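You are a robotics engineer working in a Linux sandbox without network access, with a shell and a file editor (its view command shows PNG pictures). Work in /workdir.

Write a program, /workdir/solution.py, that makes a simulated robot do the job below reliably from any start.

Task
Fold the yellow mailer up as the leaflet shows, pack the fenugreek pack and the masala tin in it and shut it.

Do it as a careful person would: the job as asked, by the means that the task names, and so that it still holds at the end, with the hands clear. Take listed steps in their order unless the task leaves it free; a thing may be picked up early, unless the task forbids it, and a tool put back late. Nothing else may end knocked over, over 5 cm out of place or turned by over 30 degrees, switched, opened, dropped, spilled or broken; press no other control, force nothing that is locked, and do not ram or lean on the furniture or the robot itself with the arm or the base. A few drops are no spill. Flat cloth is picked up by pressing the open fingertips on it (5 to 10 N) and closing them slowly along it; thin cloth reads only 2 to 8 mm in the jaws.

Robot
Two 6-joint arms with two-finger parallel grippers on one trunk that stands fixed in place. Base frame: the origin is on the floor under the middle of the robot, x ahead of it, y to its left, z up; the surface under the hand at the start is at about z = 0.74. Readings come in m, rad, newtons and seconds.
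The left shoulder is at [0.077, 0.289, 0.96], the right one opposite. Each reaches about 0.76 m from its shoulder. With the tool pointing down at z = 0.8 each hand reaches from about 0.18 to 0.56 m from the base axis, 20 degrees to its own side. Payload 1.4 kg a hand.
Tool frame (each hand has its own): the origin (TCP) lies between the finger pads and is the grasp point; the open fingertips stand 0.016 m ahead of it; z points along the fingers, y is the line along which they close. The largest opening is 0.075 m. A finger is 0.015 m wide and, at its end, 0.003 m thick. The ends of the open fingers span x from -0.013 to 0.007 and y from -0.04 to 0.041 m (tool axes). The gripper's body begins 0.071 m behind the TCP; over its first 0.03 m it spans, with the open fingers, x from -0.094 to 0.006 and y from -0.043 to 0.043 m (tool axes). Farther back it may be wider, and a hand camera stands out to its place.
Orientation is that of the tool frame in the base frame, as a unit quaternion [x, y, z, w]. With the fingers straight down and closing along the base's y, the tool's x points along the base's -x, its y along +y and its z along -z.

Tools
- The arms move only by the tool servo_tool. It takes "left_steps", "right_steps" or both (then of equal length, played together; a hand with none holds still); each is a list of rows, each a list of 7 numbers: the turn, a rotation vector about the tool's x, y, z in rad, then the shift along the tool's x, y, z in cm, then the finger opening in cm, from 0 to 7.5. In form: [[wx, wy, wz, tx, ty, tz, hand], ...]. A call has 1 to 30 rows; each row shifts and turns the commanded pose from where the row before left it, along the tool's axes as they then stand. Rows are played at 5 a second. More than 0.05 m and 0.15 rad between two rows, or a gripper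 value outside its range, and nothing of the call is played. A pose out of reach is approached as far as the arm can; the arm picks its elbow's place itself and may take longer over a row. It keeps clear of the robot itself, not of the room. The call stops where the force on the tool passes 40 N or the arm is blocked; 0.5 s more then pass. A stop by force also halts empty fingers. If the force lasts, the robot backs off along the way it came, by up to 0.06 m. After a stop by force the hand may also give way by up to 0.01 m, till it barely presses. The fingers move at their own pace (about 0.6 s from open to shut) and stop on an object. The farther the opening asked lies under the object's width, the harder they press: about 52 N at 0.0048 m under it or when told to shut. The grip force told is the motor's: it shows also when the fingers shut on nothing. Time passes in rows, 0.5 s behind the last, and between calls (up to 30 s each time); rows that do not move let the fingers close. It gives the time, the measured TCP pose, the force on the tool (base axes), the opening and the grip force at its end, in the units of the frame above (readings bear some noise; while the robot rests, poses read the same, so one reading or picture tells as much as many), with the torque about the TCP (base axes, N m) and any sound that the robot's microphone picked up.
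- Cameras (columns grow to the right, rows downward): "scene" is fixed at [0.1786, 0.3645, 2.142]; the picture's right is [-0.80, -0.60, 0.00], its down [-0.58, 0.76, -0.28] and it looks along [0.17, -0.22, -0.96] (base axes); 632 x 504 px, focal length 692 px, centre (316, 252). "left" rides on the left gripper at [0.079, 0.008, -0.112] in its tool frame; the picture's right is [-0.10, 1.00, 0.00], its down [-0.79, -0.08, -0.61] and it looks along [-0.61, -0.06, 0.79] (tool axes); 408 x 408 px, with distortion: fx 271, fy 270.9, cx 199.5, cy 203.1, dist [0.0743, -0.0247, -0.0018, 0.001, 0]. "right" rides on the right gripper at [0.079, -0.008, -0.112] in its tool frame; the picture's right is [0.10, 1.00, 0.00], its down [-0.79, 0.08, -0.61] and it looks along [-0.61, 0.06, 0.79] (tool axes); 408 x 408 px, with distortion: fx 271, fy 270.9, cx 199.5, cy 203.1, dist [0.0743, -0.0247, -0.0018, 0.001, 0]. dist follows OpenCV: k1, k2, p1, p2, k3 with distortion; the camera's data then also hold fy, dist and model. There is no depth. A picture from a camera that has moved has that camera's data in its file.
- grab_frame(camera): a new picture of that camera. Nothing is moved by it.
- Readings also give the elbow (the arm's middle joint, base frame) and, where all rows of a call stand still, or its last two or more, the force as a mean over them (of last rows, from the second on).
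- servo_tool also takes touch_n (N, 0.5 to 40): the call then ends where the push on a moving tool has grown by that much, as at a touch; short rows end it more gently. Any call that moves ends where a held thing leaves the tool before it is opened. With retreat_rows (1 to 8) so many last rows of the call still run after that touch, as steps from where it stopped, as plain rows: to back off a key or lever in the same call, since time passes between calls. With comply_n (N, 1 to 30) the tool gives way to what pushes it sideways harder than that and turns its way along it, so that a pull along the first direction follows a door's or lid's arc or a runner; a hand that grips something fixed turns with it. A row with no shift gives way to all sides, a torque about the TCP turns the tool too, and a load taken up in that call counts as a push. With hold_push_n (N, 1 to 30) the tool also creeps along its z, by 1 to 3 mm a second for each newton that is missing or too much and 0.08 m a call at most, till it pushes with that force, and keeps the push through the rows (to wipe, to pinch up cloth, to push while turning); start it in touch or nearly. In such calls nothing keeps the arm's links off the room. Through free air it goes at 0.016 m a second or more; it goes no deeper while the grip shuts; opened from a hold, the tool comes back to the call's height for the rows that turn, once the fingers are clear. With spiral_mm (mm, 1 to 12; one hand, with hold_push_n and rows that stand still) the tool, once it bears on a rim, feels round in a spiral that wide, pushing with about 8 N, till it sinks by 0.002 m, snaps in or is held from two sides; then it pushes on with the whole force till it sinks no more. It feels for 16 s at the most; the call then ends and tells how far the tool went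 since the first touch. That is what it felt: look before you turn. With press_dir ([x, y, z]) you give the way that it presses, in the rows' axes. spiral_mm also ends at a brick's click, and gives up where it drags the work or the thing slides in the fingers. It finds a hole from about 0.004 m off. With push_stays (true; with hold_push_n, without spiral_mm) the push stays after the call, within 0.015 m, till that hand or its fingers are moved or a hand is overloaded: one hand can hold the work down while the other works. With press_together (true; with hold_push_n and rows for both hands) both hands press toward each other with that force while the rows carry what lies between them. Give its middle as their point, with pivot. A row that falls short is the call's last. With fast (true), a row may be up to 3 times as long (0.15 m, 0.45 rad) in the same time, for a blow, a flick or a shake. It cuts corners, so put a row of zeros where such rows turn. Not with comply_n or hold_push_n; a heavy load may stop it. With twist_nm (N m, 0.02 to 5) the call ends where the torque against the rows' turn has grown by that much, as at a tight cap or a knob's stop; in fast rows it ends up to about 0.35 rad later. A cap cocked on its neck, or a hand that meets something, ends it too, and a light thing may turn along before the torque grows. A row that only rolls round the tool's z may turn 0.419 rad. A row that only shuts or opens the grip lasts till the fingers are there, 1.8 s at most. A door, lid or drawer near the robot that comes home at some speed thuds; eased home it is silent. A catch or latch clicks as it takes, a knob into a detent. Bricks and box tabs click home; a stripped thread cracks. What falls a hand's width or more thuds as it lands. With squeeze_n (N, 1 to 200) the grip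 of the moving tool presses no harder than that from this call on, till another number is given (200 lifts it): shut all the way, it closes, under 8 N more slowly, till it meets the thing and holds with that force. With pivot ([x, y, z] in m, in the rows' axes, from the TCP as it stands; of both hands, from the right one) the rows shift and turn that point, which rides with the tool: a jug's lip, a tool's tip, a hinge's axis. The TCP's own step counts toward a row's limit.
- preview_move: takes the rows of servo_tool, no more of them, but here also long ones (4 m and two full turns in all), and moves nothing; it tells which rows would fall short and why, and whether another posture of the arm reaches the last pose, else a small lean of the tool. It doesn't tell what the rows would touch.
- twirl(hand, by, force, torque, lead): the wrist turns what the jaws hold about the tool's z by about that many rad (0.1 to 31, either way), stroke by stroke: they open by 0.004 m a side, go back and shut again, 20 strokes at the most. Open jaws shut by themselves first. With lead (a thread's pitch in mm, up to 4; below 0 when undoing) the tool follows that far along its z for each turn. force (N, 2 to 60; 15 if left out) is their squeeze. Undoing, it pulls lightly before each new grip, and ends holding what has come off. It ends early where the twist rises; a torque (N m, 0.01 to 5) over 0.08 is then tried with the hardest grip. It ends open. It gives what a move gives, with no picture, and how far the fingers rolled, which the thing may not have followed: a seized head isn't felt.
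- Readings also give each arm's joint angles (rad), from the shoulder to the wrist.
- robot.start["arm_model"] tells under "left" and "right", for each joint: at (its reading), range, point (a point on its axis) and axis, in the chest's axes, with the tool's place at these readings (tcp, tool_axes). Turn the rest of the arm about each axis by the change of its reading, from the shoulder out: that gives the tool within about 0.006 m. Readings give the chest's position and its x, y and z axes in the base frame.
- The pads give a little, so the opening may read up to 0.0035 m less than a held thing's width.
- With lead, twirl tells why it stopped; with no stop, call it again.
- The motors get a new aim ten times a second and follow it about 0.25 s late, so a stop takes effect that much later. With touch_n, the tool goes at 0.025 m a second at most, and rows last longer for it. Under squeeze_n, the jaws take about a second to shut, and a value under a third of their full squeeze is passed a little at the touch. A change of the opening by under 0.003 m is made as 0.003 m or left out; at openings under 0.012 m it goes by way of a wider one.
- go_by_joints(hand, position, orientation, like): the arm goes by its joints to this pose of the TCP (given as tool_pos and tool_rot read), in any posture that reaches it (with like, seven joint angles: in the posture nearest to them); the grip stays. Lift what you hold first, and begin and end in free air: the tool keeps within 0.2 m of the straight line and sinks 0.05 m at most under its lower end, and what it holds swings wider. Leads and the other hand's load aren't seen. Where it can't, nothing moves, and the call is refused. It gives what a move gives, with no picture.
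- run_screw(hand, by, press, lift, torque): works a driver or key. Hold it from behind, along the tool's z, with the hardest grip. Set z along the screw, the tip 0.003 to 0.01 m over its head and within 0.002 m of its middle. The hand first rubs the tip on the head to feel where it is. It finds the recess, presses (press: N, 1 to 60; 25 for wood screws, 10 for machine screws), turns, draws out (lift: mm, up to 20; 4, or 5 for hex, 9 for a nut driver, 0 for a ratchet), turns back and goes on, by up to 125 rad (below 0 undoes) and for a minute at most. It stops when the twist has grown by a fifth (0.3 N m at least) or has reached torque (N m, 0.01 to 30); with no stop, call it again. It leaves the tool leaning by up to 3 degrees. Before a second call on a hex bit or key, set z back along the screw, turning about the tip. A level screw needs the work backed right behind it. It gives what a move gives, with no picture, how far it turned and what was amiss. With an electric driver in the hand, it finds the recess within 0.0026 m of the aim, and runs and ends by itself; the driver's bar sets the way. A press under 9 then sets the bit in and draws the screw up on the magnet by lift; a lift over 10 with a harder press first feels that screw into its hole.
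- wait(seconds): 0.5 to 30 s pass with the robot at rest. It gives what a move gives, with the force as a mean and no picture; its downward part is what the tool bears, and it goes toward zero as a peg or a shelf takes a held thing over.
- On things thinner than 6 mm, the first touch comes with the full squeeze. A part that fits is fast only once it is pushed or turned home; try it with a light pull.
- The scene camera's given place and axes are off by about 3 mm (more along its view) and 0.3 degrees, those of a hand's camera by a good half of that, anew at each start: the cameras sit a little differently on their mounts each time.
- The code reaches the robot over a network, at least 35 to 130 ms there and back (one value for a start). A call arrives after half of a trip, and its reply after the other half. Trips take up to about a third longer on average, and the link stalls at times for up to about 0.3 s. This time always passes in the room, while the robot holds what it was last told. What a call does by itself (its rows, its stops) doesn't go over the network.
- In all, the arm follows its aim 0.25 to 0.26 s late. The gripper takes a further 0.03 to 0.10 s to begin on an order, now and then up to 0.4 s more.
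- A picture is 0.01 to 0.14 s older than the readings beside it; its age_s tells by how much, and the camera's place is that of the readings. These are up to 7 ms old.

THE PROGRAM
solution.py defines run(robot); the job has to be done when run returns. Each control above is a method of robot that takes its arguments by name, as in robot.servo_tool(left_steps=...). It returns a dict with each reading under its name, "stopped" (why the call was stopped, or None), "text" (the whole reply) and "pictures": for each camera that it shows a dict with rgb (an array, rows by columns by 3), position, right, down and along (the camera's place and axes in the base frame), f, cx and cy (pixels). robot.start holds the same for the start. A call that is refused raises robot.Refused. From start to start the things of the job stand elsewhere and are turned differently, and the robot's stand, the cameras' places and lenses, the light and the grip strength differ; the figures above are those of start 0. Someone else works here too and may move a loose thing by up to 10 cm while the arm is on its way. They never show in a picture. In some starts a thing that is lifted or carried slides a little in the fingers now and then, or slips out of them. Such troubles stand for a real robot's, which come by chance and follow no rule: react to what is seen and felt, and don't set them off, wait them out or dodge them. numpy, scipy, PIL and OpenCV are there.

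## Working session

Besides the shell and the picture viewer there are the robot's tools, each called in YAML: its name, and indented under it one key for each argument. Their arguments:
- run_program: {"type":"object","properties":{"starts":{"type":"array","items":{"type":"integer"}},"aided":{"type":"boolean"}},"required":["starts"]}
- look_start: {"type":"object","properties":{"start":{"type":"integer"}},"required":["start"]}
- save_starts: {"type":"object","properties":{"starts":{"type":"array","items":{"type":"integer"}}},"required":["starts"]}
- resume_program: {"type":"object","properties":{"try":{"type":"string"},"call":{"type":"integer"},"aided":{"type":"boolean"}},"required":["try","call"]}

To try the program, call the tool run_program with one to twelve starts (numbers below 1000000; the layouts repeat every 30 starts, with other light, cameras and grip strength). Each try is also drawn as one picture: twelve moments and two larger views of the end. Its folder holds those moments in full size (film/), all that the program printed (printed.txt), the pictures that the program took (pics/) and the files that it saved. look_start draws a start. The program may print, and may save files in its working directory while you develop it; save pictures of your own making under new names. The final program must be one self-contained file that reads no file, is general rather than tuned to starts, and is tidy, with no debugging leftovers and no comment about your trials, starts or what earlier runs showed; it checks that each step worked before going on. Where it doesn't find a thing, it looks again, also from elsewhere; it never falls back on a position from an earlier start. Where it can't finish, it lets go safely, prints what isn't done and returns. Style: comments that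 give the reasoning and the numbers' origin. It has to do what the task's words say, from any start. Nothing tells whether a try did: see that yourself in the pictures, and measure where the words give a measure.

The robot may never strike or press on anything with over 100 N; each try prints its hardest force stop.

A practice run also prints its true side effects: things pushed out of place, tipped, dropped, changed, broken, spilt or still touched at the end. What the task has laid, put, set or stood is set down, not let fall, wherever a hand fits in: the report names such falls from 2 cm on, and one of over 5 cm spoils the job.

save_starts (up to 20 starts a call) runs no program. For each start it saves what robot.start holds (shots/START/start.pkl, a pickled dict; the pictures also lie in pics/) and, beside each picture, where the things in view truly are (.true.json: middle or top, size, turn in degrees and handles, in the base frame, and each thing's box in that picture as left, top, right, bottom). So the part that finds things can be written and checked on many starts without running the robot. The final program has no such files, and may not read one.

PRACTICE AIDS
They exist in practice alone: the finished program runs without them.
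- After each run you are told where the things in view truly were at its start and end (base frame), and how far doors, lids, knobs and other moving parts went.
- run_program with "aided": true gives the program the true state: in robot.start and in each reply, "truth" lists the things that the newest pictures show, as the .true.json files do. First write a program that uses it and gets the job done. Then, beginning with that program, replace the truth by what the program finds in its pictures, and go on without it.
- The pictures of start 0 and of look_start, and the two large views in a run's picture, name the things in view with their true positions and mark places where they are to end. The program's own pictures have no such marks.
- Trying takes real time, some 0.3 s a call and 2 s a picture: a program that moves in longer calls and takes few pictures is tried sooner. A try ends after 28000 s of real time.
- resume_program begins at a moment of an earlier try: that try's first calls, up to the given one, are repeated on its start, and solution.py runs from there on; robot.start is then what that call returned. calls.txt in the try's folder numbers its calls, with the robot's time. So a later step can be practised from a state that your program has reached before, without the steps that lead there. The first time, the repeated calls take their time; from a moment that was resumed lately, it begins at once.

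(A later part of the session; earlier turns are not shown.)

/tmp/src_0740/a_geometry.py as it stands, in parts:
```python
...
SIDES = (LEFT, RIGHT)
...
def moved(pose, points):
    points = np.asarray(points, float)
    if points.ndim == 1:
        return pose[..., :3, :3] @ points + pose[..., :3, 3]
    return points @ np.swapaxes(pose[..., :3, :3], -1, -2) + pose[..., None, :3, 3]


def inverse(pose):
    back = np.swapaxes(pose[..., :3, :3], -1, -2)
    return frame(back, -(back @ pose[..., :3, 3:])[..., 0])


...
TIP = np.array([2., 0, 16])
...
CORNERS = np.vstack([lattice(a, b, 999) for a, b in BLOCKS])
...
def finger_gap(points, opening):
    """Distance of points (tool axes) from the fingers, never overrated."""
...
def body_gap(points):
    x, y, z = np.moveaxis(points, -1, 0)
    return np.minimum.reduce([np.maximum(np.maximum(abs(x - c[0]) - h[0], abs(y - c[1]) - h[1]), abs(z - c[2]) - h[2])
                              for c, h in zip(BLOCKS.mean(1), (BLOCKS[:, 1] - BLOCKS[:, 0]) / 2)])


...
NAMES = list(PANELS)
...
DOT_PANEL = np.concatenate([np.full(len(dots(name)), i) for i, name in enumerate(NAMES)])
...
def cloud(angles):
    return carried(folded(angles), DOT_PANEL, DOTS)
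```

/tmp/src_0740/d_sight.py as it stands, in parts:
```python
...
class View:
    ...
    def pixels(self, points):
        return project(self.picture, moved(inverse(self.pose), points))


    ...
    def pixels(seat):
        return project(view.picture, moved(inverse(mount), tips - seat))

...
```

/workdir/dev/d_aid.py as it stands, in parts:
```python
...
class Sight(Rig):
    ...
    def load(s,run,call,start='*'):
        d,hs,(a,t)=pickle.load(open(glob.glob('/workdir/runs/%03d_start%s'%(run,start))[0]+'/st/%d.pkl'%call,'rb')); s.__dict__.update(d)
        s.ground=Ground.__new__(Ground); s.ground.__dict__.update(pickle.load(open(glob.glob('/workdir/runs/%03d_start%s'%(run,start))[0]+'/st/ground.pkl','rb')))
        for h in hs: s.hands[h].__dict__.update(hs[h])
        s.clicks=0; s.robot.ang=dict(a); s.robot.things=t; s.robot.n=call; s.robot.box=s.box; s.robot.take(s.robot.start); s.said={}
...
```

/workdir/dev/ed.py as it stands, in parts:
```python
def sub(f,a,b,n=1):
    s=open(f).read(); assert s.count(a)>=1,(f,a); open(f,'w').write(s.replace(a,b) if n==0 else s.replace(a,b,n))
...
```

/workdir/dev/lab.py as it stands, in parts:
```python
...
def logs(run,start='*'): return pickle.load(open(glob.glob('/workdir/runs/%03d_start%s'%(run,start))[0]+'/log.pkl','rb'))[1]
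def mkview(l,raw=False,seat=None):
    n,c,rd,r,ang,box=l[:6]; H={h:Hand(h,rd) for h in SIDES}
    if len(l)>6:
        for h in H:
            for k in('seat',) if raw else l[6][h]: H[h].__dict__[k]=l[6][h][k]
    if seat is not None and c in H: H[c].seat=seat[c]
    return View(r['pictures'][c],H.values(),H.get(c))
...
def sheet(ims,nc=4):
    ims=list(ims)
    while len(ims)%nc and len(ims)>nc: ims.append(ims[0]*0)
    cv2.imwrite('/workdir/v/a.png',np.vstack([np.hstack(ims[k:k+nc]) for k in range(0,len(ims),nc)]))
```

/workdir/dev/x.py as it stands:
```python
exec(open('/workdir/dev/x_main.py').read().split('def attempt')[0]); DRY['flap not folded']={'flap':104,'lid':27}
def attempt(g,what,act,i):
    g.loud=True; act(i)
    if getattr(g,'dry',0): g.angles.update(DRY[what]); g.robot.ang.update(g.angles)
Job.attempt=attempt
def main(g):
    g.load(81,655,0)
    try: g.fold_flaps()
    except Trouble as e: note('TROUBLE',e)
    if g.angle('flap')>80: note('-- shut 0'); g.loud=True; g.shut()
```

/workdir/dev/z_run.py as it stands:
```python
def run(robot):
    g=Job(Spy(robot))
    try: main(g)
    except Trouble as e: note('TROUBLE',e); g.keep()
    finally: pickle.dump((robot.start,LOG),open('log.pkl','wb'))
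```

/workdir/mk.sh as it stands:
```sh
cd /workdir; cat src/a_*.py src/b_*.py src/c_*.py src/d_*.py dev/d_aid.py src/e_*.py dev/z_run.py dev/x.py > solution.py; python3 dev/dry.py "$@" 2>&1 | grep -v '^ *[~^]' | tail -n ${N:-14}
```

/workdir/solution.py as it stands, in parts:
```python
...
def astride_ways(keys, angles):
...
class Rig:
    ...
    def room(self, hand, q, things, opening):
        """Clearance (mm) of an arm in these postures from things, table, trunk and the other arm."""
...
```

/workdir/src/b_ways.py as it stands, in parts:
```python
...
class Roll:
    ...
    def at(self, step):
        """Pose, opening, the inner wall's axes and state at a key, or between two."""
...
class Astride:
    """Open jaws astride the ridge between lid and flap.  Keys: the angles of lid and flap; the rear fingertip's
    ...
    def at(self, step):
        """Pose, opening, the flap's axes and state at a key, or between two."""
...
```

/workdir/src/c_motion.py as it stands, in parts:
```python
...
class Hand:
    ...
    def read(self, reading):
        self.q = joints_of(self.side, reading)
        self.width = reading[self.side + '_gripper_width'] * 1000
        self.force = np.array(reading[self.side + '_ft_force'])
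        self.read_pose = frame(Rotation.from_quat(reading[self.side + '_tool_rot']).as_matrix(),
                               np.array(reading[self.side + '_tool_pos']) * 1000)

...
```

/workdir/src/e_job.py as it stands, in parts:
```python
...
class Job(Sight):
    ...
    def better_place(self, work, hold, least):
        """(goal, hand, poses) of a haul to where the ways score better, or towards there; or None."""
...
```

```bash
cd /workdir; cat src/d_sight.py; cat dev/lab.py
```

```text
# ---------------------------------------------------------------- pictures
def project(picture, local):
    """Pixels of points given in the camera's axes."""
    x, y = np.moveaxis(local[..., :2] / np.maximum(local[..., 2:], 1e-3), -1, 0)
    if picture.get('dist') is not None:
        k1, k2, p1, p2, k3 = picture['dist']
        r2 = np.minimum(x * x + y * y, 1.6)
        gain = 1 + k1 * r2 + k2 * r2 ** 2 + k3 * r2 ** 3
        x, y = x * gain + 2 * p1 * x * y + p2 * (r2 + 2 * x * x), y * gain + p1 * (r2 + 2 * y * y) + 2 * p2 * x * y
    return np.stack([picture['f'] * x + picture['cx'], picture.get('fy', picture['f']) * y + picture['cy']], -1)


def sample(image, pixels):
    pixels = np.asarray(pixels, np.float32).reshape(-1, pixels.shape[-2], 2)
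    return cv2.remap(image, pixels, None, cv2.INTER_LINEAR)


def disc(radius):
    return cv2.getStructuringElement(cv2.MORPH_ELLIPSE, (2 * radius + 1,) * 2)


def camera_pose(picture):
    axes = Rotation.from_matrix(np.array([picture[key] for key in ('right', 'down', 'along')]).T).as_matrix()
    return frame(axes, np.array(picture['position']) * 1000)


def hand_parts(opening):
    """Convex pieces of the hand, each as its corners."""
    sections = finger_points(opening).reshape(2, len(FINGER), 4, 3)
    return [finger[i:i + 2].reshape(-1, 3) for finger in sections for i in range(len(FINGER) - 1)] \
        + list(CORNERS.reshape(len(BLOCKS), 8, 3))


class View:
    """A picture with its camera's pose; seen is 1 where neither arm is in the way."""

    def __init__(self, picture, hands, rider=None):
        self.picture, self.pose, self.rider = picture, camera_pose(picture), rider
        if rider:
            self.pose = rider.pose() @ shift(rider.seat) @ inverse(rider.read_pose) @ self.pose
        self.colour = cv2.GaussianBlur(picture['rgb'].astype(np.float32), (0, 0), 0.6)
        red, green, blue = np.moveaxis(self.colour, -1, 0)
        self.yellow = np.clip((np.minimum(red, green * 1.25) - blue) / (np.maximum(red, green) * 0.6 + 90), 0, 1)
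        hidden = np.zeros(red.shape, np.uint8)
        for hand in hands:
            parts = [moved(hand.pose(), part) for part in [hand.load] + hand_parts(hand.width)]
            if hand is rider:
                parts = parts[:-len(BLOCKS) + 1]
                hidden[300:] = 1
            else:
                joints = hand.placed(hand.q)[1]
                ball = unit(lattice(-np.ones(3), np.ones(3), 0.7)) * 55
                parts += [np.vstack([a + ball, b + ball]) for a, b in zip(joints, joints[1:])]
            for part in parts:
                local = moved(inverse(self.pose), part)
                local = local[local[:, 2] > 15]
                if len(local):
                    cv2.fillConvexPoly(hidden, cv2.convexHull(project(picture, local).round().astype(np.int32)), 1)
        self.seen = 1 - cv2.dilate(hidden, disc(7 if rider else 4)).astype(np.float32)
        self.layers = np.dstack([self.yellow, np.log(red + green + 30), self.seen])
        self.pivot = (rider.pose() if rider else self.pose)[:3, 3]
        self.doubt = rider.spread() if rider else np.eye(6) / 1e6

    def pixels(self, points):
        return project(self.picture, moved(inverse(self.pose), points))


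def fingertip(view, near):
    """Pixel of the dark point that juts up into a light patch of the picture, or None."""
    (x, y), zoom = near.round().astype(int), 4
    patch = cv2.resize(view.picture['rgb'][y - 16:y + 24, x - 16:x + 16, :2].mean(-1).astype(np.float32), None,
                       fx=zoom, fy=zoom, interpolation=cv2.INTER_CUBIC)
    dark, light = np.percentile(patch, 3), np.median(patch[:20])
    mask = cv2.morphologyEx((patch < (dark + light) / 2).astype(np.uint8), cv2.MORPH_OPEN, np.ones((7, 7), np.uint8))
    labels = cv2.connectedComponents(mask)[1]
    rows, columns = np.nonzero(labels == np.bincount(labels[-1], minlength=2)[1:].argmax() + 1)
    if light - dark < 50 or not len(rows) or rows.min() < 2:
        return None
    return np.array([x - 16.5 + (columns[rows < rows.min() + 4 * zoom].mean() + 0.5) / zoom, y - 16.5 + rows.min() / zoom])


def seat_of(view):
    """How far a hand's camera sits from its given place (tool axes), by where it sees the open fingertips; or None."""
    hand = view.rider
    mount = inverse(hand.read_pose) @ camera_pose(view.picture)
    tips = np.array([(6.5, s * (hand.width / 2 + 1.5), 15.3) for s in (-1, 1)])

    def pixels(seat):
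        return project(view.picture, moved(inverse(mount), tips - seat))

    found = [fingertip(view, near) for near in pixels(np.zeros(3))]
    if any(one is None for one in found):
        return None
    fit = least_squares(lambda seat: (pixels(seat) - found).ravel(), np.zeros(3))
    return fit.x if abs(fit.fun).max() < 1.2 and abs(fit.x).max() < 7 else None


# ---------------------------------------------------------------- the table
CELL, FIRST_CELL = 4, np.array([100, -700])
CELLS = np.stack(np.meshgrid(np.arange(100, 900, CELL), np.arange(-700, 800, CELL), indexing='ij'), -1)


def from_above(view, image, height=0):
    return sample(image, view.pixels(flat(CELLS) + (TABLE + height) * Z))


def cell_of(points):
    index = np.round((points[..., :2] - FIRST_CELL) / CELL).astype(int)
    return tuple(np.moveaxis(np.clip(index, 0, np.array(CELLS.shape[:2]) - 1), -1, 0))


def footprint(outlines, place, shape=CELLS.shape[:2], first=FIRST_CELL):
    mask = np.zeros(shape, np.uint8)
    for outline in outlines:
        corners = (moved(lying(*place), flat(outline))[:, 1::-1] - first[::-1]) / CELL
        cv2.fillConvexPoly(mask, np.round(corners * 16).astype(np.int32), 1, shift=4)
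    return mask


def best_match(image, outlines, holes, yaws):
    """(score, place) of the shape that is most like 1 in an image from above, with -1 in its holes and around it."""
    half, best = int(np.linalg.norm(np.vstack(outlines), axis=1).max() / CELL) + 5, (-1, None)
    image = np.pad(image, half)
    for yaw in yaws:
        whole, hole = (footprint(shapes, (0, 0, yaw), (2 * half + 1,) * 2, np.full(2, -half * CELL)).astype(np.float32)
                       for shapes in (outlines, holes))
        inner = whole - hole
        around = cv2.dilate(whole, disc(3)) - inner
        pattern = (inner / inner.sum() - around / around.sum()) / 2
        _, score, _, (j, i) = cv2.minMaxLoc(cv2.matchTemplate(image, pattern, cv2.TM_CCORR))
        best = max(best, (score, (*CELLS[i, j], yaw)))
    return best[0], np.array(best[1], float)


def find_blank(view):
    yellow = from_above(view, (view.yellow * 5 - 1.5).clip(-1, 1) * view.seen)
    return best_match(yellow, list(OUTLINE.values()), [], range(-180, 180, 4))


def rectangle(length, width):
    return np.array([(-1, -1), (1, -1), (1, 1), (-1, 1)]) * (length, width) / 2


PACK, TIN = 'fenugreek pack', 'masala tin'
# Length, width and height; the white label's length and width; weights of log red, green and blue that pick out the colour.
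ITEMS = {PACK: ((110, 54, 18), (92, 37), [(-1, 1, 0), (0, 2, -2)]), TIN: ((85, 52, 18), (68, 34), [(1, -2, 1), (1, 0, -1)])}
BOARD = 9


def hue(view, name):
    """1 where a picture has an item's colour, -1 where it has not."""
    shade = np.log(view.colour + 10)
    light = (view.colour.min(-1) > 70) & (view.yellow < 0.2)
    grey = np.median(shade[light], axis=0) if light.any() else 0
    return (((shade - grey) @ np.float32(ITEMS[name][2]).T).min(-1) * 6 - 1).clip(-1, 1)


def find_item(view, name, foot=BOARD):
    size, label, _ = ITEMS[name]
    image = from_above(view, hue(view, name) * view.seen, foot + size[2])
    return best_match(image, [rectangle(*size[:2])], [rectangle(*label)], range(-90, 90, 6))


class Ground:
    """Where the table ends in front, where it is free, and how high the things on it may stand."""

    def __init__(self, view, box, items):
        blank = cv2.dilate(footprint(OUTLINE.values(), place_of(box)), disc(3))
        known = from_above(view, view.seen) > 0.99
        colour = cv2.GaussianBlur(np.log(from_above(view, view.colour) + 10), (0, 0), 1)
        tint = colour - np.median(colour[known & (cv2.dilate(blank, disc(6)) > blank)], axis=0)
        # The bare table changes only slowly in brightness, under soft shadows, and hardly at all in tint.
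        busy = (np.hypot(*np.gradient(colour.mean(-1))) > 0.04) | (np.ptp(tint, axis=-1) > 0.25)
        plain = cv2.morphologyEx((known & ~busy) | blank, cv2.MORPH_OPEN, disc(3))
        labels = cv2.connectedComponents(plain, connectivity=4)[1]
        free = labels == labels[cell_of(box[:3, 3])]
        bright = free & (tint.mean(-1) > -0.4)
        first = bright.argmax(0)
        columns = np.flatnonzero(bright.any(0) & known[np.maximum(first - 5, 0), range(len(first))])
        self.edge = min(np.percentile(np.r_[CELLS[first[columns], 0, 0], box[0, 3]], 30) - 8, box[0, 3] - 90)
        front = CELLS[..., 0] < self.edge + 25
        self.margin = cv2.distanceTransform((free | front).astype(np.uint8), cv2.DIST_L2, 3) * CELL
        things = cv2.morphologyEx((known & busy & ~free & ~front).astype(np.uint8), cv2.MORPH_CLOSE, disc(5))
        # The board with what lies on it stands 27 mm high, cloths and the leaflet's lower part up to 120 mm.
        low = np.min([np.linalg.norm(CELLS - place[:2], axis=-1) for place in items], 0) < 115
        self.height = cv2.dilate(cv2.morphologyEx(things, cv2.MORPH_OPEN, disc(3)) * np.where(low, 28, 120).astype(np.uint8), disc(2))

    def above(self, points):
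        """How far points lie above the things on the table."""
        height = self.height[cell_of(points)]
        return np.where(height > 0, points[..., 2] - TABLE - height, 99)

    def bears(self, box, angles):
        """Whether the box can lie there: its floor on the table and all of it clear of other things."""
        points = moved(box, cloud(angles)[::3])
        corners = moved(box, flat(OUTLINE['floor']))
        return (corners[..., 0].min(-1) > self.edge - 10) & (self.margin[cell_of(points)].min(-1) > 3)


# ---------------------------------------------------------------- fitting the box to pictures
SLOTS = [anticlockwise([(s * 94, t * 18), (s * 100, t * 18), (s * 100, t * 45), (s * 94, t * 45)])[::-1]
         for s in (1, -1) for t in (1, -1)]


def lineage(name):
    return [name] + lineage(PANELS[name][0]) if PANELS[name][0] else []


def edge_table():
    """Points on the panels' outlines, their outward normals, their panels and the panel joined there (-1: cut edge)."""
    rows = []
    for name, outline in [*OUTLINE.items(), *(('floor', slot) for slot in SLOTS)]:
        for point, normal in zip(*rim(outline, 5)):
            u, v = abs(point[0]), point[1]
            # The thumb notch and the locking tabs are not in the outlines.
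            if (u < 12 and v < -120) or (u > 234 and 16 < abs(v) < 47):
                continue
            joined = [INDEX[to] for to in NAMES if to != name and outside(to, point + normal) < 0]
            rows.append((point, normal, INDEX[name], (joined + [-1])[0] if outline is OUTLINE[name] else -1))
    return [np.array(column) for column in zip(*rows)]


EDGE_POINT, EDGE_NORMAL, EDGE_PANEL, EDGE_JOINED = edge_table()
RIDES_ON = np.array([[to in lineage(name) for to in NAMES] for name in NAMES])
CREASE_POINT, _, CREASE_AXIS = map(np.array, zip(*[crease(name) for name in NAMES[1:2] + NAMES[1:]]))


def first_hit(panels, eye, rays):
    """For each ray, the panel that it meets first (-1: none) and how far away."""
    far = np.full((len(NAMES) + 1, len(rays)), 1e6, np.float32)
    for i, name in enumerate(NAMES):
        start, way = moved(inverse(panels[i]), eye), rays @ panels[i, :3, :3]
        run = (HALF * np.sign(start[2]) - start[2]) / (way[:, 2] + 1e-9)
        far[i + 1] = np.where((run > 0) & (outside(name, start + way * run[:, None]) < 0), run, 2e6)
    return far.argmin(0) - 1, far.min(0)


class Fit:
    """The box's place, its creases' angles and the errors of the cameras' poses, fitted to the card's edges.
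    x holds them in this order, the errors as a turn (degrees) about each view's pivot and a shift (mm)."""

    def __init__(self, views, place, angles, spreads):
        self.views = views
        self.prior = np.r_[place, [angles.get(name, 0) for name in NAMES], np.zeros(6 * len(views))]
        self.weight = np.linalg.inv(block_diag(np.diag(np.square(spreads) + 1e-6), *(view.doubt for view in views)))
        self.x = self.prior.copy()

    def error(self, k):
        return slice(3 + len(NAMES) + 6 * k, 9 + len(NAMES) + 6 * k)

    def angles(self):
        return dict(zip(NAMES[1:], self.x[4:]))

    def panels(self):
        return lying(*self.x[:3]) @ folded(self.angles())

    def camera(self, k):
        view, error = self.views[k], self.x[self.error(k)]
        return shift(view.pivot + error[3:]) @ frame(from_rotvec(np.radians(error[:3]))) @ shift(-view.pivot) @ view.pose

    def edges(self, k, panels):
        """The edges that a view should show: their panels, their points on the face turned to the camera, the way
        out across them, and whether more card lies beyond."""
        view, camera = self.views[k], self.camera(k)
        eye, normals = camera[:3, 3], panels[:, :3, 2]
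        face = np.sign(((eye - panels[:, :3, 3]) * normals).sum(1))
        spots = EDGE_POINT + np.outer(face[EDGE_PANEL], HALF * Z)
        rays = unit(carried(panels, EDGE_PANEL, spots) - eye)
        local = rays @ camera[:3, :3]
        some = np.flatnonzero((local[:, 2] > 0.55) & (abs((rays * normals[EDGE_PANEL]).sum(1)) > 0.05)
                              & (sample(view.seen, project(view.picture, local)[None])[0] > 0.9))
        rays, own, joined = rays[some], EDGE_PANEL[some], EDGE_JOINED[some]
        outward = (panels[own, :3, :3] @ EDGE_NORMAL[some, :, None])[..., 0]
        across = unit(np.cross(np.cross(normals[own], outward), rays))
        across *= np.sign((across * outward).sum(1, keepdims=True))
        steps = np.array([-0.6, 1.2, 3])[:, None, None] / view.picture['f']
        inner, near, beyond = first_hit(panels, eye, (rays + across * steps).reshape(-1, 3))[0].reshape(3, -1)
        # Between panels that lie nearly parallel there is no step in the shading.
        alike = (beyond >= 0) & (abs((normals[own] * normals[beyond]).sum(1)) > cos(22))
        good = (inner == own) & ((near == beyond) | (near < 0)) & ~alike & ~((joined == beyond) & (joined > own))
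        return own[good], spots[some][good], across[good], beyond[good] >= 0

    def measure(self, k, panels, edges, reach):
        """Where the picture has these edges (pixels outward), how clear they are there (0 to 1), and how many pixels
        a millimetre in each direction makes."""
        view, back, (own, spots, across, inside) = self.views[k], inverse(self.camera(k)), edges
        points = carried(panels, own, spots)
        pixels, *nudged = project(view.picture, moved(back, points + np.vstack([np.zeros(3), np.eye(3)])[:, None]))
        rates = np.stack([one - pixels for one in nudged], 1)
        normal = unit((rates * across[..., None]).sum(1))
        steps = np.arange(-reach - 1.5, reach + 1.6, 0.5)
        yellow, shade, seen = np.moveaxis(sample(view.layers, pixels[:, None] + normal[:, None] * steps[:, None]), -1, 0)
        step = np.where(inside[:, None], abs(shade[:, :-4] - shade[:, 4:]) / 0.12 * (np.maximum(yellow[:, :-4], yellow[:, 4:]) > 0.3),
                        (yellow[:, :-4] - yellow[:, 4:]) / 0.2 * (yellow[:, 4:] < 0.45))
        step *= (seen[:, :-4] > 0.9) & (seen[:, 4:] > 0.9)
        before, here, after, steps = step[:, :-2], step[:, 1:-1], step[:, 2:], steps[3:-3]
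        peaks = np.where((here >= before) & (here >= after), np.minimum(here, 1.5 + 0.1 * here), 0)
        rows, best = np.arange(len(own)), (peaks * np.exp(-0.5 * (steps / reach) ** 2)).argmax(1)
        a, b, c = before[rows, best], here[rows, best], after[rows, best]
        found = steps[best] + 0.5 * np.clip(0.5 * (a - c) / np.minimum(a - 2 * b + c, -1e-6), -1, 1)
        return found, np.clip(peaks[rows, best] * 1.6 - 0.6, 0, 1), (rates * normal[:, None]).sum(-1), points

    def slopes(self, k, panels, own, rate, points):
        """How many pixels outward each edge point moves for each entry of x."""
        slopes, moment = np.zeros((len(own), len(self.x))), np.cross(points, rate)
        hinges, axes = carried(panels, np.arange(len(NAMES)), CREASE_POINT), (panels[:, :3, :3] @ CREASE_AXIS[..., None])[..., 0]
        slopes[:, :2] = rate[:, :2]
        slopes[:, 2] = np.radians(np.cross(points - panels[0, :3, 3], rate)[:, 2])
        slopes[:, 3:3 + len(NAMES)] = np.radians(moment @ axes.T - rate @ np.cross(axes, hinges).T) * RIDES_ON[own]
        slopes[:, self.error(k)] = -np.c_[np.radians(np.cross(points - self.views[k].pivot, rate)), rate]
        return slopes

    def refine(self, reaches):
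        """Draw the model's edges onto the pictures', searching less far each time."""
        for turn_, reach in enumerate(reaches):
            panels = self.panels()
            if turn_ % 2 == 0:
                shown = [self.edges(k, panels) for k in range(len(self.views))]
            rows = []
            for k, edges in enumerate(shown):
                if len(edges[0]):
                    found, clear, rate, points = self.measure(k, panels, edges, reach)
                    # The card's outline is known to about half a millimetre, a picture's edge to a third of a pixel.
                    noise = np.hypot(max(0.35, reach / 6), np.linalg.norm(rate, axis=1) * 0.5) * np.where(edges[3], 1.5, 1)
                    rows.append((self.slopes(k, panels, edges[0], rate, points), found, clear, noise, np.full(len(found), k), edges[0]))
            if not rows:
                raise Trouble('the box is out of sight')
            slopes, found, clear, noise, self.view_of, self.panel_of = map(np.concatenate, zip(*rows))
            change = np.zeros(len(self.x))
            for slack in (4, 2, 1.5, 1.5):
                # Neighbouring points share their errors, so that some six of them count as one.
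                trust = clear / (1 + ((found - slopes @ change) / noise / slack) ** 2) / noise ** 2 / 6
                self.sureness = slopes.T @ (slopes * trust[:, None]) + self.weight
                change = np.linalg.solve(self.sureness, slopes.T @ (trust * found) + self.weight @ (self.prior - self.x))
            self.x = self.x + change
            self.miss = found - slopes @ change
            self.met = clear * (abs(self.miss) < 1 + 1.5 * noise)
        return self
import sys,time,pickle,glob,os; sys.path[:0]=['/workdir/dev','/workdir']
exec(''.join(open('/workdir/src/'+f).read() for f in('a_geometry.py','b_ways.py','c_motion.py','d_sight.py')))
np.set_printoptions(precision=1,suppress=True,linewidth=170)
def logs(run,start='*'): return pickle.load(open(glob.glob('/workdir/runs/%03d_start%s'%(run,start))[0]+'/log.pkl','rb'))[1]
def mkview(l,raw=False,seat=None):
    n,c,rd,r,ang,box=l[:6]; H={h:Hand(h,rd) for h in SIDES}
    if len(l)>6:
        for h in H:
            for k in('seat',) if raw else l[6][h]: H[h].__dict__[k]=l[6][h][k]
    if seat is not None and c in H: H[c].seat=seat[c]
    return View(r['pictures'][c],H.values(),H.get(c))
def draw(f,k,zoom=1,crop=None):
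    v=f.views[k]; P=f.panels(); own,spots,across,inside=f.edges(k,P); im=v.picture['rgb'][...,::-1].copy(); im=(255*(im/255.)**.8).astype(np.uint8); im[v.seen<.5]//=2
    q=project(v.picture,moved(inverse(f.camera(k)),carried(P,own,spots))); o=np.zeros(2)
    if not v.rider:
        c=project(v.picture,moved(inverse(f.camera(k)),P[0,:3,3]+(30,0,30))); zoom=408/(v.picture['f']/np.linalg.norm(P[0,:3,3]-v.pose[:3,3])*560); o=204-c*zoom
    elif zoom!=1: o=204-q.mean(0)*zoom
    im=cv2.warpAffine(im,np.array([[zoom,0,o[0]],[0,zoom,o[1]]],float),(408,408),flags=cv2.INTER_CUBIC)
    if len(own):
        found,clear,_,_=f.measure(k,P,(own,spots,across,inside),2)
        for p,a,b,i in zip(q*zoom+o,found,clear,inside): cv2.circle(im,tuple(p.round().astype(int).tolist()),1,((255,0,0) if i else (0,160,0)) if b>.5 and abs(a)<1.5 else (0,0,255),-1)
    return im
def sheet(ims,nc=4):
    ims=list(ims)
    while len(ims)%nc and len(ims)>nc: ims.append(ims[0]*0)
    cv2.imwrite('/workdir/v/a.png',np.vstack([np.hstack(ims[k:k+nc]) for k in range(0,len(ims),nc)]))
```

```bash
cd /workdir; cat src/a_*.py src/b_*.py src/c_*.py src/d_*.py > /tmp/lib.py; cat > /tmp/t3.py <<'E'
exec(open('/tmp/lib.py').read())
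np.set_printoptions(precision=1,suppress=True,linewidth=170)
A={'front wall':89,'back wall':89,'lid':27,'flap':104,'left wing':84,'right wing':84}
for s in SIDES:
    for p in (' outer wall',' wall top',' inner wall',' front ear',' back ear'): A[s+p]=90
keys = [(27,104, 22, 8, 28, 8), (45, 108, 24, 0, 25, 0), (62, 108, 24, 0, 21, 0),
                (72, 104, 24, 0, 14, 0), (82, 95, 24, 0, 5, 12), (91, 90, 24, 0, -3, 18)]
w=Astride(keys,A,0,0,0)
for i in range(6):
    P,o,_,st=w.at(i); pts=cloud(st); loc=moved(inverse(P),pts)
    b=body_gap(loc); f=finger_gap(loc,o)
    print(i,moved(P,TIP),P[:3,2],'%.0f'%o,'body %.0f %s'%(b.min(),NAMES[DOT_PANEL[b.argmin()]]),[(n,int(f[DOT_PANEL==k].min())) for k,n in enumerate(NAMES) if f[DOT_PANEL==k].min()<3], moved(P,CORNERS)[:,2].min())
E
python3 /tmp/t3.py
```

```text
0 [  0.    6.2 156.4] [ 0.  -0.1 -1. ] 46 body 62 lid [] 227.17071582298755
1 [  0.  -17.  129.6] [ 0.   0.2 -1. ] 31 body 57 lid [] 197.123065415608
2 [  0.  -32.5 105.4] [ 0.   0.3 -0.9] 29 body 59 lid [] 161.16424520790332
3 [  0.  -38.7  91.8] [ 0.   0.3 -1. ] 27 body 63 lid [('flap', 1)] 152.46470569894404
4 [  0.  -48.9  78.8] [ 0.  0. -1.] 38 body 73 lid [('lid', 2)] 152.59525810860902
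5 [  0.  -53.1  65.7] [ 0. -0. -1.] 44 body 74 left wing [('lid', 2)] 140.14438218051347
```

```bash
cd /workdir; N=20 sh mk.sh 0; python3 - <<'E'
import pickle
d,hs,(a,t)=pickle.load(open('/workdir/runs/081_start0/st/655.pkl','rb')); print({k:round(v) for k,v in d['angles'].items()})
E
```

```text
-- flap not bent 0
drag [ 376.  205. -106.] [ 480.  280. -105.]
plan 0.59 right room 6 [-40 -64 79 h-2 l-30,-3] [63 33 217 h33 l75,-3]
-- flap not folded 0
plan 1.91 left room 23 [0 25 211 h180 l-0,-12]
-- shut 0
TROUBLE the card leaves no room for the hand 130 s sim, 9 s cpu
{'front wall': 89, 'right front ear': 90, 'left front ear': 90, 'right outer wall': 90, 'left outer wall': 90, 'back wall': 89, 'right wall top': 88, 'left wall top': 93, 'right inner wall': 92, 'right back ear': 90, 'left inner wall': 86, 'left back ear': 90, 'left wing': 85, 'lid': 12, 'right wing': 83, 'flap': -1}
```

```bash
cd /workdir; cat >> /tmp/t3.py <<'E'
import pickle
d,hs,(a,t)=pickle.load(open('/workdir/runs/081_start0/st/655.pkl','rb')); A=dict(d['angles']); A.update(flap=104,lid=27)
try: W=astride_ways(keys,A); print(len(W.poses),W.room.max())
except Trouble as e: print(e)
E
python3 /tmp/t3.py | tail -1; grep -n "def main" -A6 solution.py | tail -8; sed -i 's/except G\[.Trouble.\] as e: ok=.TROUBLE %s.%e/except G["Trouble"] as e:\n    import traceback; ok="TROUBLE %s"%e; print(traceback.format_exc()[-900:])/' dev/dry.py; N=30 sh mk.sh 0
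```

```text
40 18.238510365816953
1936:def main(g):
1937-    g.load(81,655,0)
1938-    try: g.fold_flaps()
1939-    except Trouble as e: note('TROUBLE',e)
1940-    if g.angle('flap')>80: note('-- shut 0'); g.loud=True; g.shut()
0, in main
    if g.angle('flap')>80: note('-- shut 0'); g.loud=True; g.shut()
  File "/workdir/solution.py", line 1909, in shut
    hand, i, _ = self.plan(work)
  File "/workdir/solution.py", line 1474, in plan
    haul = self.better_place(work, hold, best[0] + 0.45 if best else -9)
  File "/workdir/solution.py", line 1491, in better_place
    ways = pinch_ways(FRONT, [self.angles, held], held) if standing else \
  File "/workdir/solution.py", line 454, in pinch_ways
    return Ways(options, [(path[0], 44, also)] * 2 + [(state, 3, (name, *also)) for state in states])
  File "/workdir/solution.py", line 330, in __init__
    raise Trouble('the card leaves no room for the hand')
<run_path>.Trouble: the card leaves no room for the hand

-- flap not bent 0
drag [ 376.  205. -106.] [ 480.  280. -105.]
plan 0.59 right room 6 [-40 -64 79 h-2 l-30,-3] [63 33 217 h33 l75,-3]
-- flap not folded 0
plan 1.91 left room 23 [0 25 211 h180 l-0,-12]
-- shut 0
TROUBLE the card leaves no room for the hand 130 s sim, 9 s cpu
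```

```bash
cd /workdir; python3 - <<'E'
exec(open('dev/ed.py').read())
sub(E,"""            haul = self.better_place(work, hold, best[0] + 0.45 if best else -9)
            if haul is None:""","""            haul = None
            with suppress(Trouble):
                haul = self.better_place(work, hold, best[0] + 0.45 if best else -9)
            if haul is None:""")
E
N=12 sh mk.sh 0; cat v.sh; cat dev/ed.py; ls runs/081_start0; tail -3 runs/081_start0/calls.txt | cut -c1-200; sed -n '650,660p' runs/081_start0/calls.txt | cut -c1-120
```

```text
-- flap not bent 0
drag [ 376.  205. -106.] [ 480.  280. -105.]
plan 0.59 right room 6 [-40 -64 79 h-2 l-30,-3] [63 33 217 h33 l75,-3]
-- flap not folded 0
plan 1.91 left room 23 [0 25 211 h180 l-0,-12]
-- shut 0
plan 1.11 left room 16 [0 6 156 h179 l10,6]
dry ok 178 s sim, 9 s cpu
# v.sh run pattern starts... : condensed logs
r=$1; shift; for s in "$@"; do echo "#### $s"; grep -vE "settle|look|^plan|item seen" runs/${r}_start$s/out.txt | sed -E "s/\(the readings are.*//; s/; the commanded pose.*//; s/stopped in row [0-9]+ \((left|right) hand\): //; s/the force on the tool passed its limit at/LIMIT/" | grep -vE "${G:-^zzz}" | cut -c1-${W:-130} | head -${H:-60}; done
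def sub(f,a,b,n=1):
    s=open(f).read(); assert s.count(a)>=1,(f,a); open(f,'w').write(s.replace(a,b) if n==0 else s.replace(a,b,n))
def between(f,a,b,new):
    s=open(f).read(); i=s.index(a); j=s.index(b,i) if b else len(s); open(f,'w').write(s[:i]+new+s[j:])
A,B,C,D,E,F,XX='src/a_geometry.py','src/b_ways.py','src/c_motion.py','src/d_sight.py','src/e_job.py','dev/d_aid.py','dev/x.py'
calls.txt
film
film.png
ground.pkl140706472794096
log.pkl
out.txt
pics
printed.txt
solution.py
st
653 1582.8 s grab_frame
654 1582.9 s grab_frame
655 1583.1 s grab_frame
650 1576.0 s servo_tool
651 1579.0 s servo_tool
652 1582.7 s servo_tool
653 1582.8 s grab_frame
654 1582.9 s grab_frame
655 1583.1 s grab_frame
```

```bash
cd /workdir; df -h . | tail -1; du -sh runs; free -g | head -2; G='^[0-9]+ [lr] ' H=200 W=150 sh v.sh 076 21 | tail -25; G='^[0-9]+ [lr] ' H=100 W=150 sh v.sh 076 0 | head -40
```

```text
/dev/vda        252G  4.4G   77G   6% /
3.0G	runs
               total        used        free      shared  buff/cache   available
Mem:               3           0           3           0           0           3
387 == t=756 [ 446.  189. -102.] B(4 28 3)
393 wait B(-2 7 -2) RFE=-7 LFE=-7
400 == t=799 [ 452.  183. -104.] B(5 7 -2)
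-- back wall not up 0
drag [ 452.  183. -104.] [ 400.  200. -115.]
411 == t=835 [ 396.  201. -114.] B(1 -4 1)
420 wait LBE=-7
427 == t=888 [ 396.  201. -114.] 
-- left front ear not in 0
442 == t=930 [ 396.  201. -114.] 
-- left back ear not in 0
drag [ 396.  201. -114.] [380. 160. -95.]
454 == t=957 [376. 160. -96.] B(0 -4 -1)
469 == t=1002 [376. 160. -96.] 
-- right front ear not in 0
484 == t=1044 [376. 161. -96.] 
-- right back ear not in 0
499 == t=1083 [376. 160. -96.] 
-- right back ear not in 1
514 == t=1122 [376. 160. -96.] 
-- right back ear not in 2
529 == t=1159 [376. 160. -96.] 
-- right back ear not in 3
544 == t=1198 [376. 160. -96.] 
TROUBLE right back ear not in
#### 0
10 == t=20 [398. 166. -63.] B(-6 1 1)
-- back wall not lifted 0
 engaged -0.5 55.5 of 55.8
23 !! ['the held thing left the tool
 levered 62 47.0
 engaged 1.5 55.1 of 55.8
34 !! ['the held thing left the tool
 levered 62 47.0
 engaged -2 54.4 of 55.8
 levered 62 51.8
55 == t=108 [389. 155. -62.] B(-2 2 -0)
-- lid not lifted 0
71 == t=159 [391. 156. -62.] 
-- front wall not lifted 0
 engaged -0.5 55.5 of 55.8
 levered 52 55.5
91 == t=203 [387. 154. -62.] B(-0 -4 -0)
-- front wall not lifted 1
 engaged -0.5 54.0 of 57.2
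 levered 52 51.1
 engaged 1.5 53.6 of 57.2
 engaged -2 52.9 of 57.2
 engaged 0.5 53.3 of 57.2
TROUBLE the jaws got no hold
139 == t=304 [388. 159. -62.] 
-- front wall not lifted 2
 engaged -0.5 48.8 of 56.8
 engaged 1.5 49.6 of 56.8
 engaged -2 48.8 of 56.8
 engaged 0.5 48.5 of 56.8
TROUBLE the jaws got no hold
182 == t=372 [387. 159. -62.] 
-- front wall not up 0
drag [387. 159. -62.] [ 440.  200. -105.]
194 == t=398 [ 461.  204. -106.] B(-9 19 -1)
200 wait B(-9 -1 1) RFE=-6 LFE=-6
207 == t=439 [ 452.  210. -105.] B(-3 -10 1)
-- back wall not up 0
215 wait RBE=-6 LBE=-6
```

```bash
cd /workdir; awk '/right back ear not in 0/,/right back ear not in 2/' runs/076_start21/out.txt | cut -c1-170; awk '/front wall not lifted 0/,/front wall not up 0/' runs/076_start0/out.txt | grep -E "FW|==|--" | cut -c1-120 | head -30
```

```text
-- right back ear not in 0
plan -0.15 right room 10 [-125 -20 1 h0 l-15,5] [147 99 27 h-108 l40,-25]
499 == t=1083 [376. 160. -96.] 
-- right back ear not in 1
plan -0.13 right room 10 [-125 -20 1 h0 l-15,5] [147 99 27 h-108 l40,-25]
514 == t=1122 [376. 160. -96.] 
-- right back ear not in 2
-- front wall not lifted 0
82 l 115 -82 19 F -2 -5 18 w56 B(-0 -2 1) FW=52 RFE=-3
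84 l 117 -93 15 F 2 2 8 w56 B(-0 -2 -0) tilt2 FW=31 RFE=1
85 l 118 -97 20 F -2 -1 -1 w60 B(-0 -4 -0) FW=28
91 == t=203 [387. 154. -62.] B(-0 -4 -0)
-- front wall not lifted 1
101 l 58 -74 21 F -2 -2 19 w51 B(-1 3 -0) FW=80
102 l 64 -87 28 F 1 -2 -2 w75 B(-2 1 -0) FW=29
111 l 49 -91 0 F 0 -3 24 w54 B(0 2 -0) FW=31
112 l 64 -87 28 F 0 1 -1 w75 FW=29
121 l 50 -91 -2 F -2 -3 25 w53 FW=31
122 l 64 -86 28 F 0 -1 -1 w75 FW=29
130 l 50 -92 -1 F 0 -1 25 w53 FW=31
131 l 64 -86 28 F 1 -1 -3 w75 FW=29
139 == t=304 [388. 159. -62.] 
-- front wall not lifted 2
150 l 29 -86 -0 F 2 -1 20 w49 FW=40
151 l 39 -89 27 F 1 -1 -2 w75 FW=38 BW=44
158 l 29 -84 -1 F 1 -2 22 w50 FW=48
159 l 38 -89 27 F -0 -0 -1 w75 FW=38
167 l 28 -82 -2 F 2 -1 19 w49 FW=47
168 l 38 -88 26 F 1 1 -2 w75 FW=38
174 l 28 -83 -3 F 3 -3 25 w48 FW=49
175 l 38 -89 27 F -1 -0 -2 w75 FW=38
182 == t=372 [387. 159. -62.] 
-- front wall not up 0
```

```bash
cd /workdir; cat > /tmp/t4.py <<'E'
exec(open('/workdir/dev/lab.py').read())
L=logs(76,21)
ims=[]
for l in L:
    if 480<l[0]<502:
        print(l[0],l[1],{k:round(v) for k,v in l[4].items() if abs(v)>3},[t['name'] for t in l[3]['truth'] if 'ear' in t['name']])
        im=l[3]['pictures'][l[1]]['rgb'][...,::-1]
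        if l[1]=='scene':
            v=mkview(l); c=v.pixels(l[5][:3,3]).astype(int); im=cv2.resize(im[max(c[1]-130,0):c[1]+130,max(c[0]-130,0):c[0]+130],(408,408))
        ims.append(im)
sheet(ims)
E
python3 /tmp/t4.py
```

```text
482 scene {'front wall': 78, 'right front ear': 79, 'left front ear': 85, 'back wall': 73, 'left back ear': 79, 'lid': 10} ['yellow mailer left front ear', 'yellow mailer left back ear', 'yellow mailer right front ear', 'yellow mailer right back ear']
483 left {'front wall': 78, 'right front ear': 79, 'left front ear': 85, 'back wall': 73, 'left back ear': 79, 'lid': 10} ['yellow mailer left front ear', 'yellow mailer left back ear', 'yellow mailer right front ear', 'yellow mailer right back ear']
484 right {'front wall': 78, 'right front ear': 79, 'left front ear': 85, 'back wall': 73, 'left back ear': 79, 'lid': 10} ['yellow mailer left front ear', 'yellow mailer left back ear', 'yellow mailer right front ear', 'yellow mailer right back ear']
489 right {'front wall': 78, 'right front ear': 79, 'left front ear': 85, 'back wall': 73, 'left back ear': 79, 'lid': 9} ['yellow mailer left front ear', 'yellow mailer right back ear', 'yellow mailer left back ear', 'yellow mailer right front ear']
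497 scene {'front wall': 78, 'right front ear': 79, 'left front ear': 85, 'back wall': 73, 'left back ear': 79, 'lid': 9} ['yellow mailer left front ear', 'yellow mailer right front ear', 'yellow mailer left back ear', 'yellow mailer right back ear']
498 left {'front wall': 78, 'right front ear': 79, 'left front ear': 85, 'back wall': 73, 'left back ear': 79, 'lid': 9} ['yellow mailer left front ear', 'yellow mailer right front ear', 'yellow mailer left back ear', 'yellow mailer right back ear']
499 right {'front wall': 78, 'right front ear': 79, 'left front ear': 85, 'back wall': 73, 'left back ear': 79, 'lid': 9} ['yellow mailer left front ear', 'yellow mailer right front ear', 'yellow mailer left back ear', 'yellow mailer right back ear']
```

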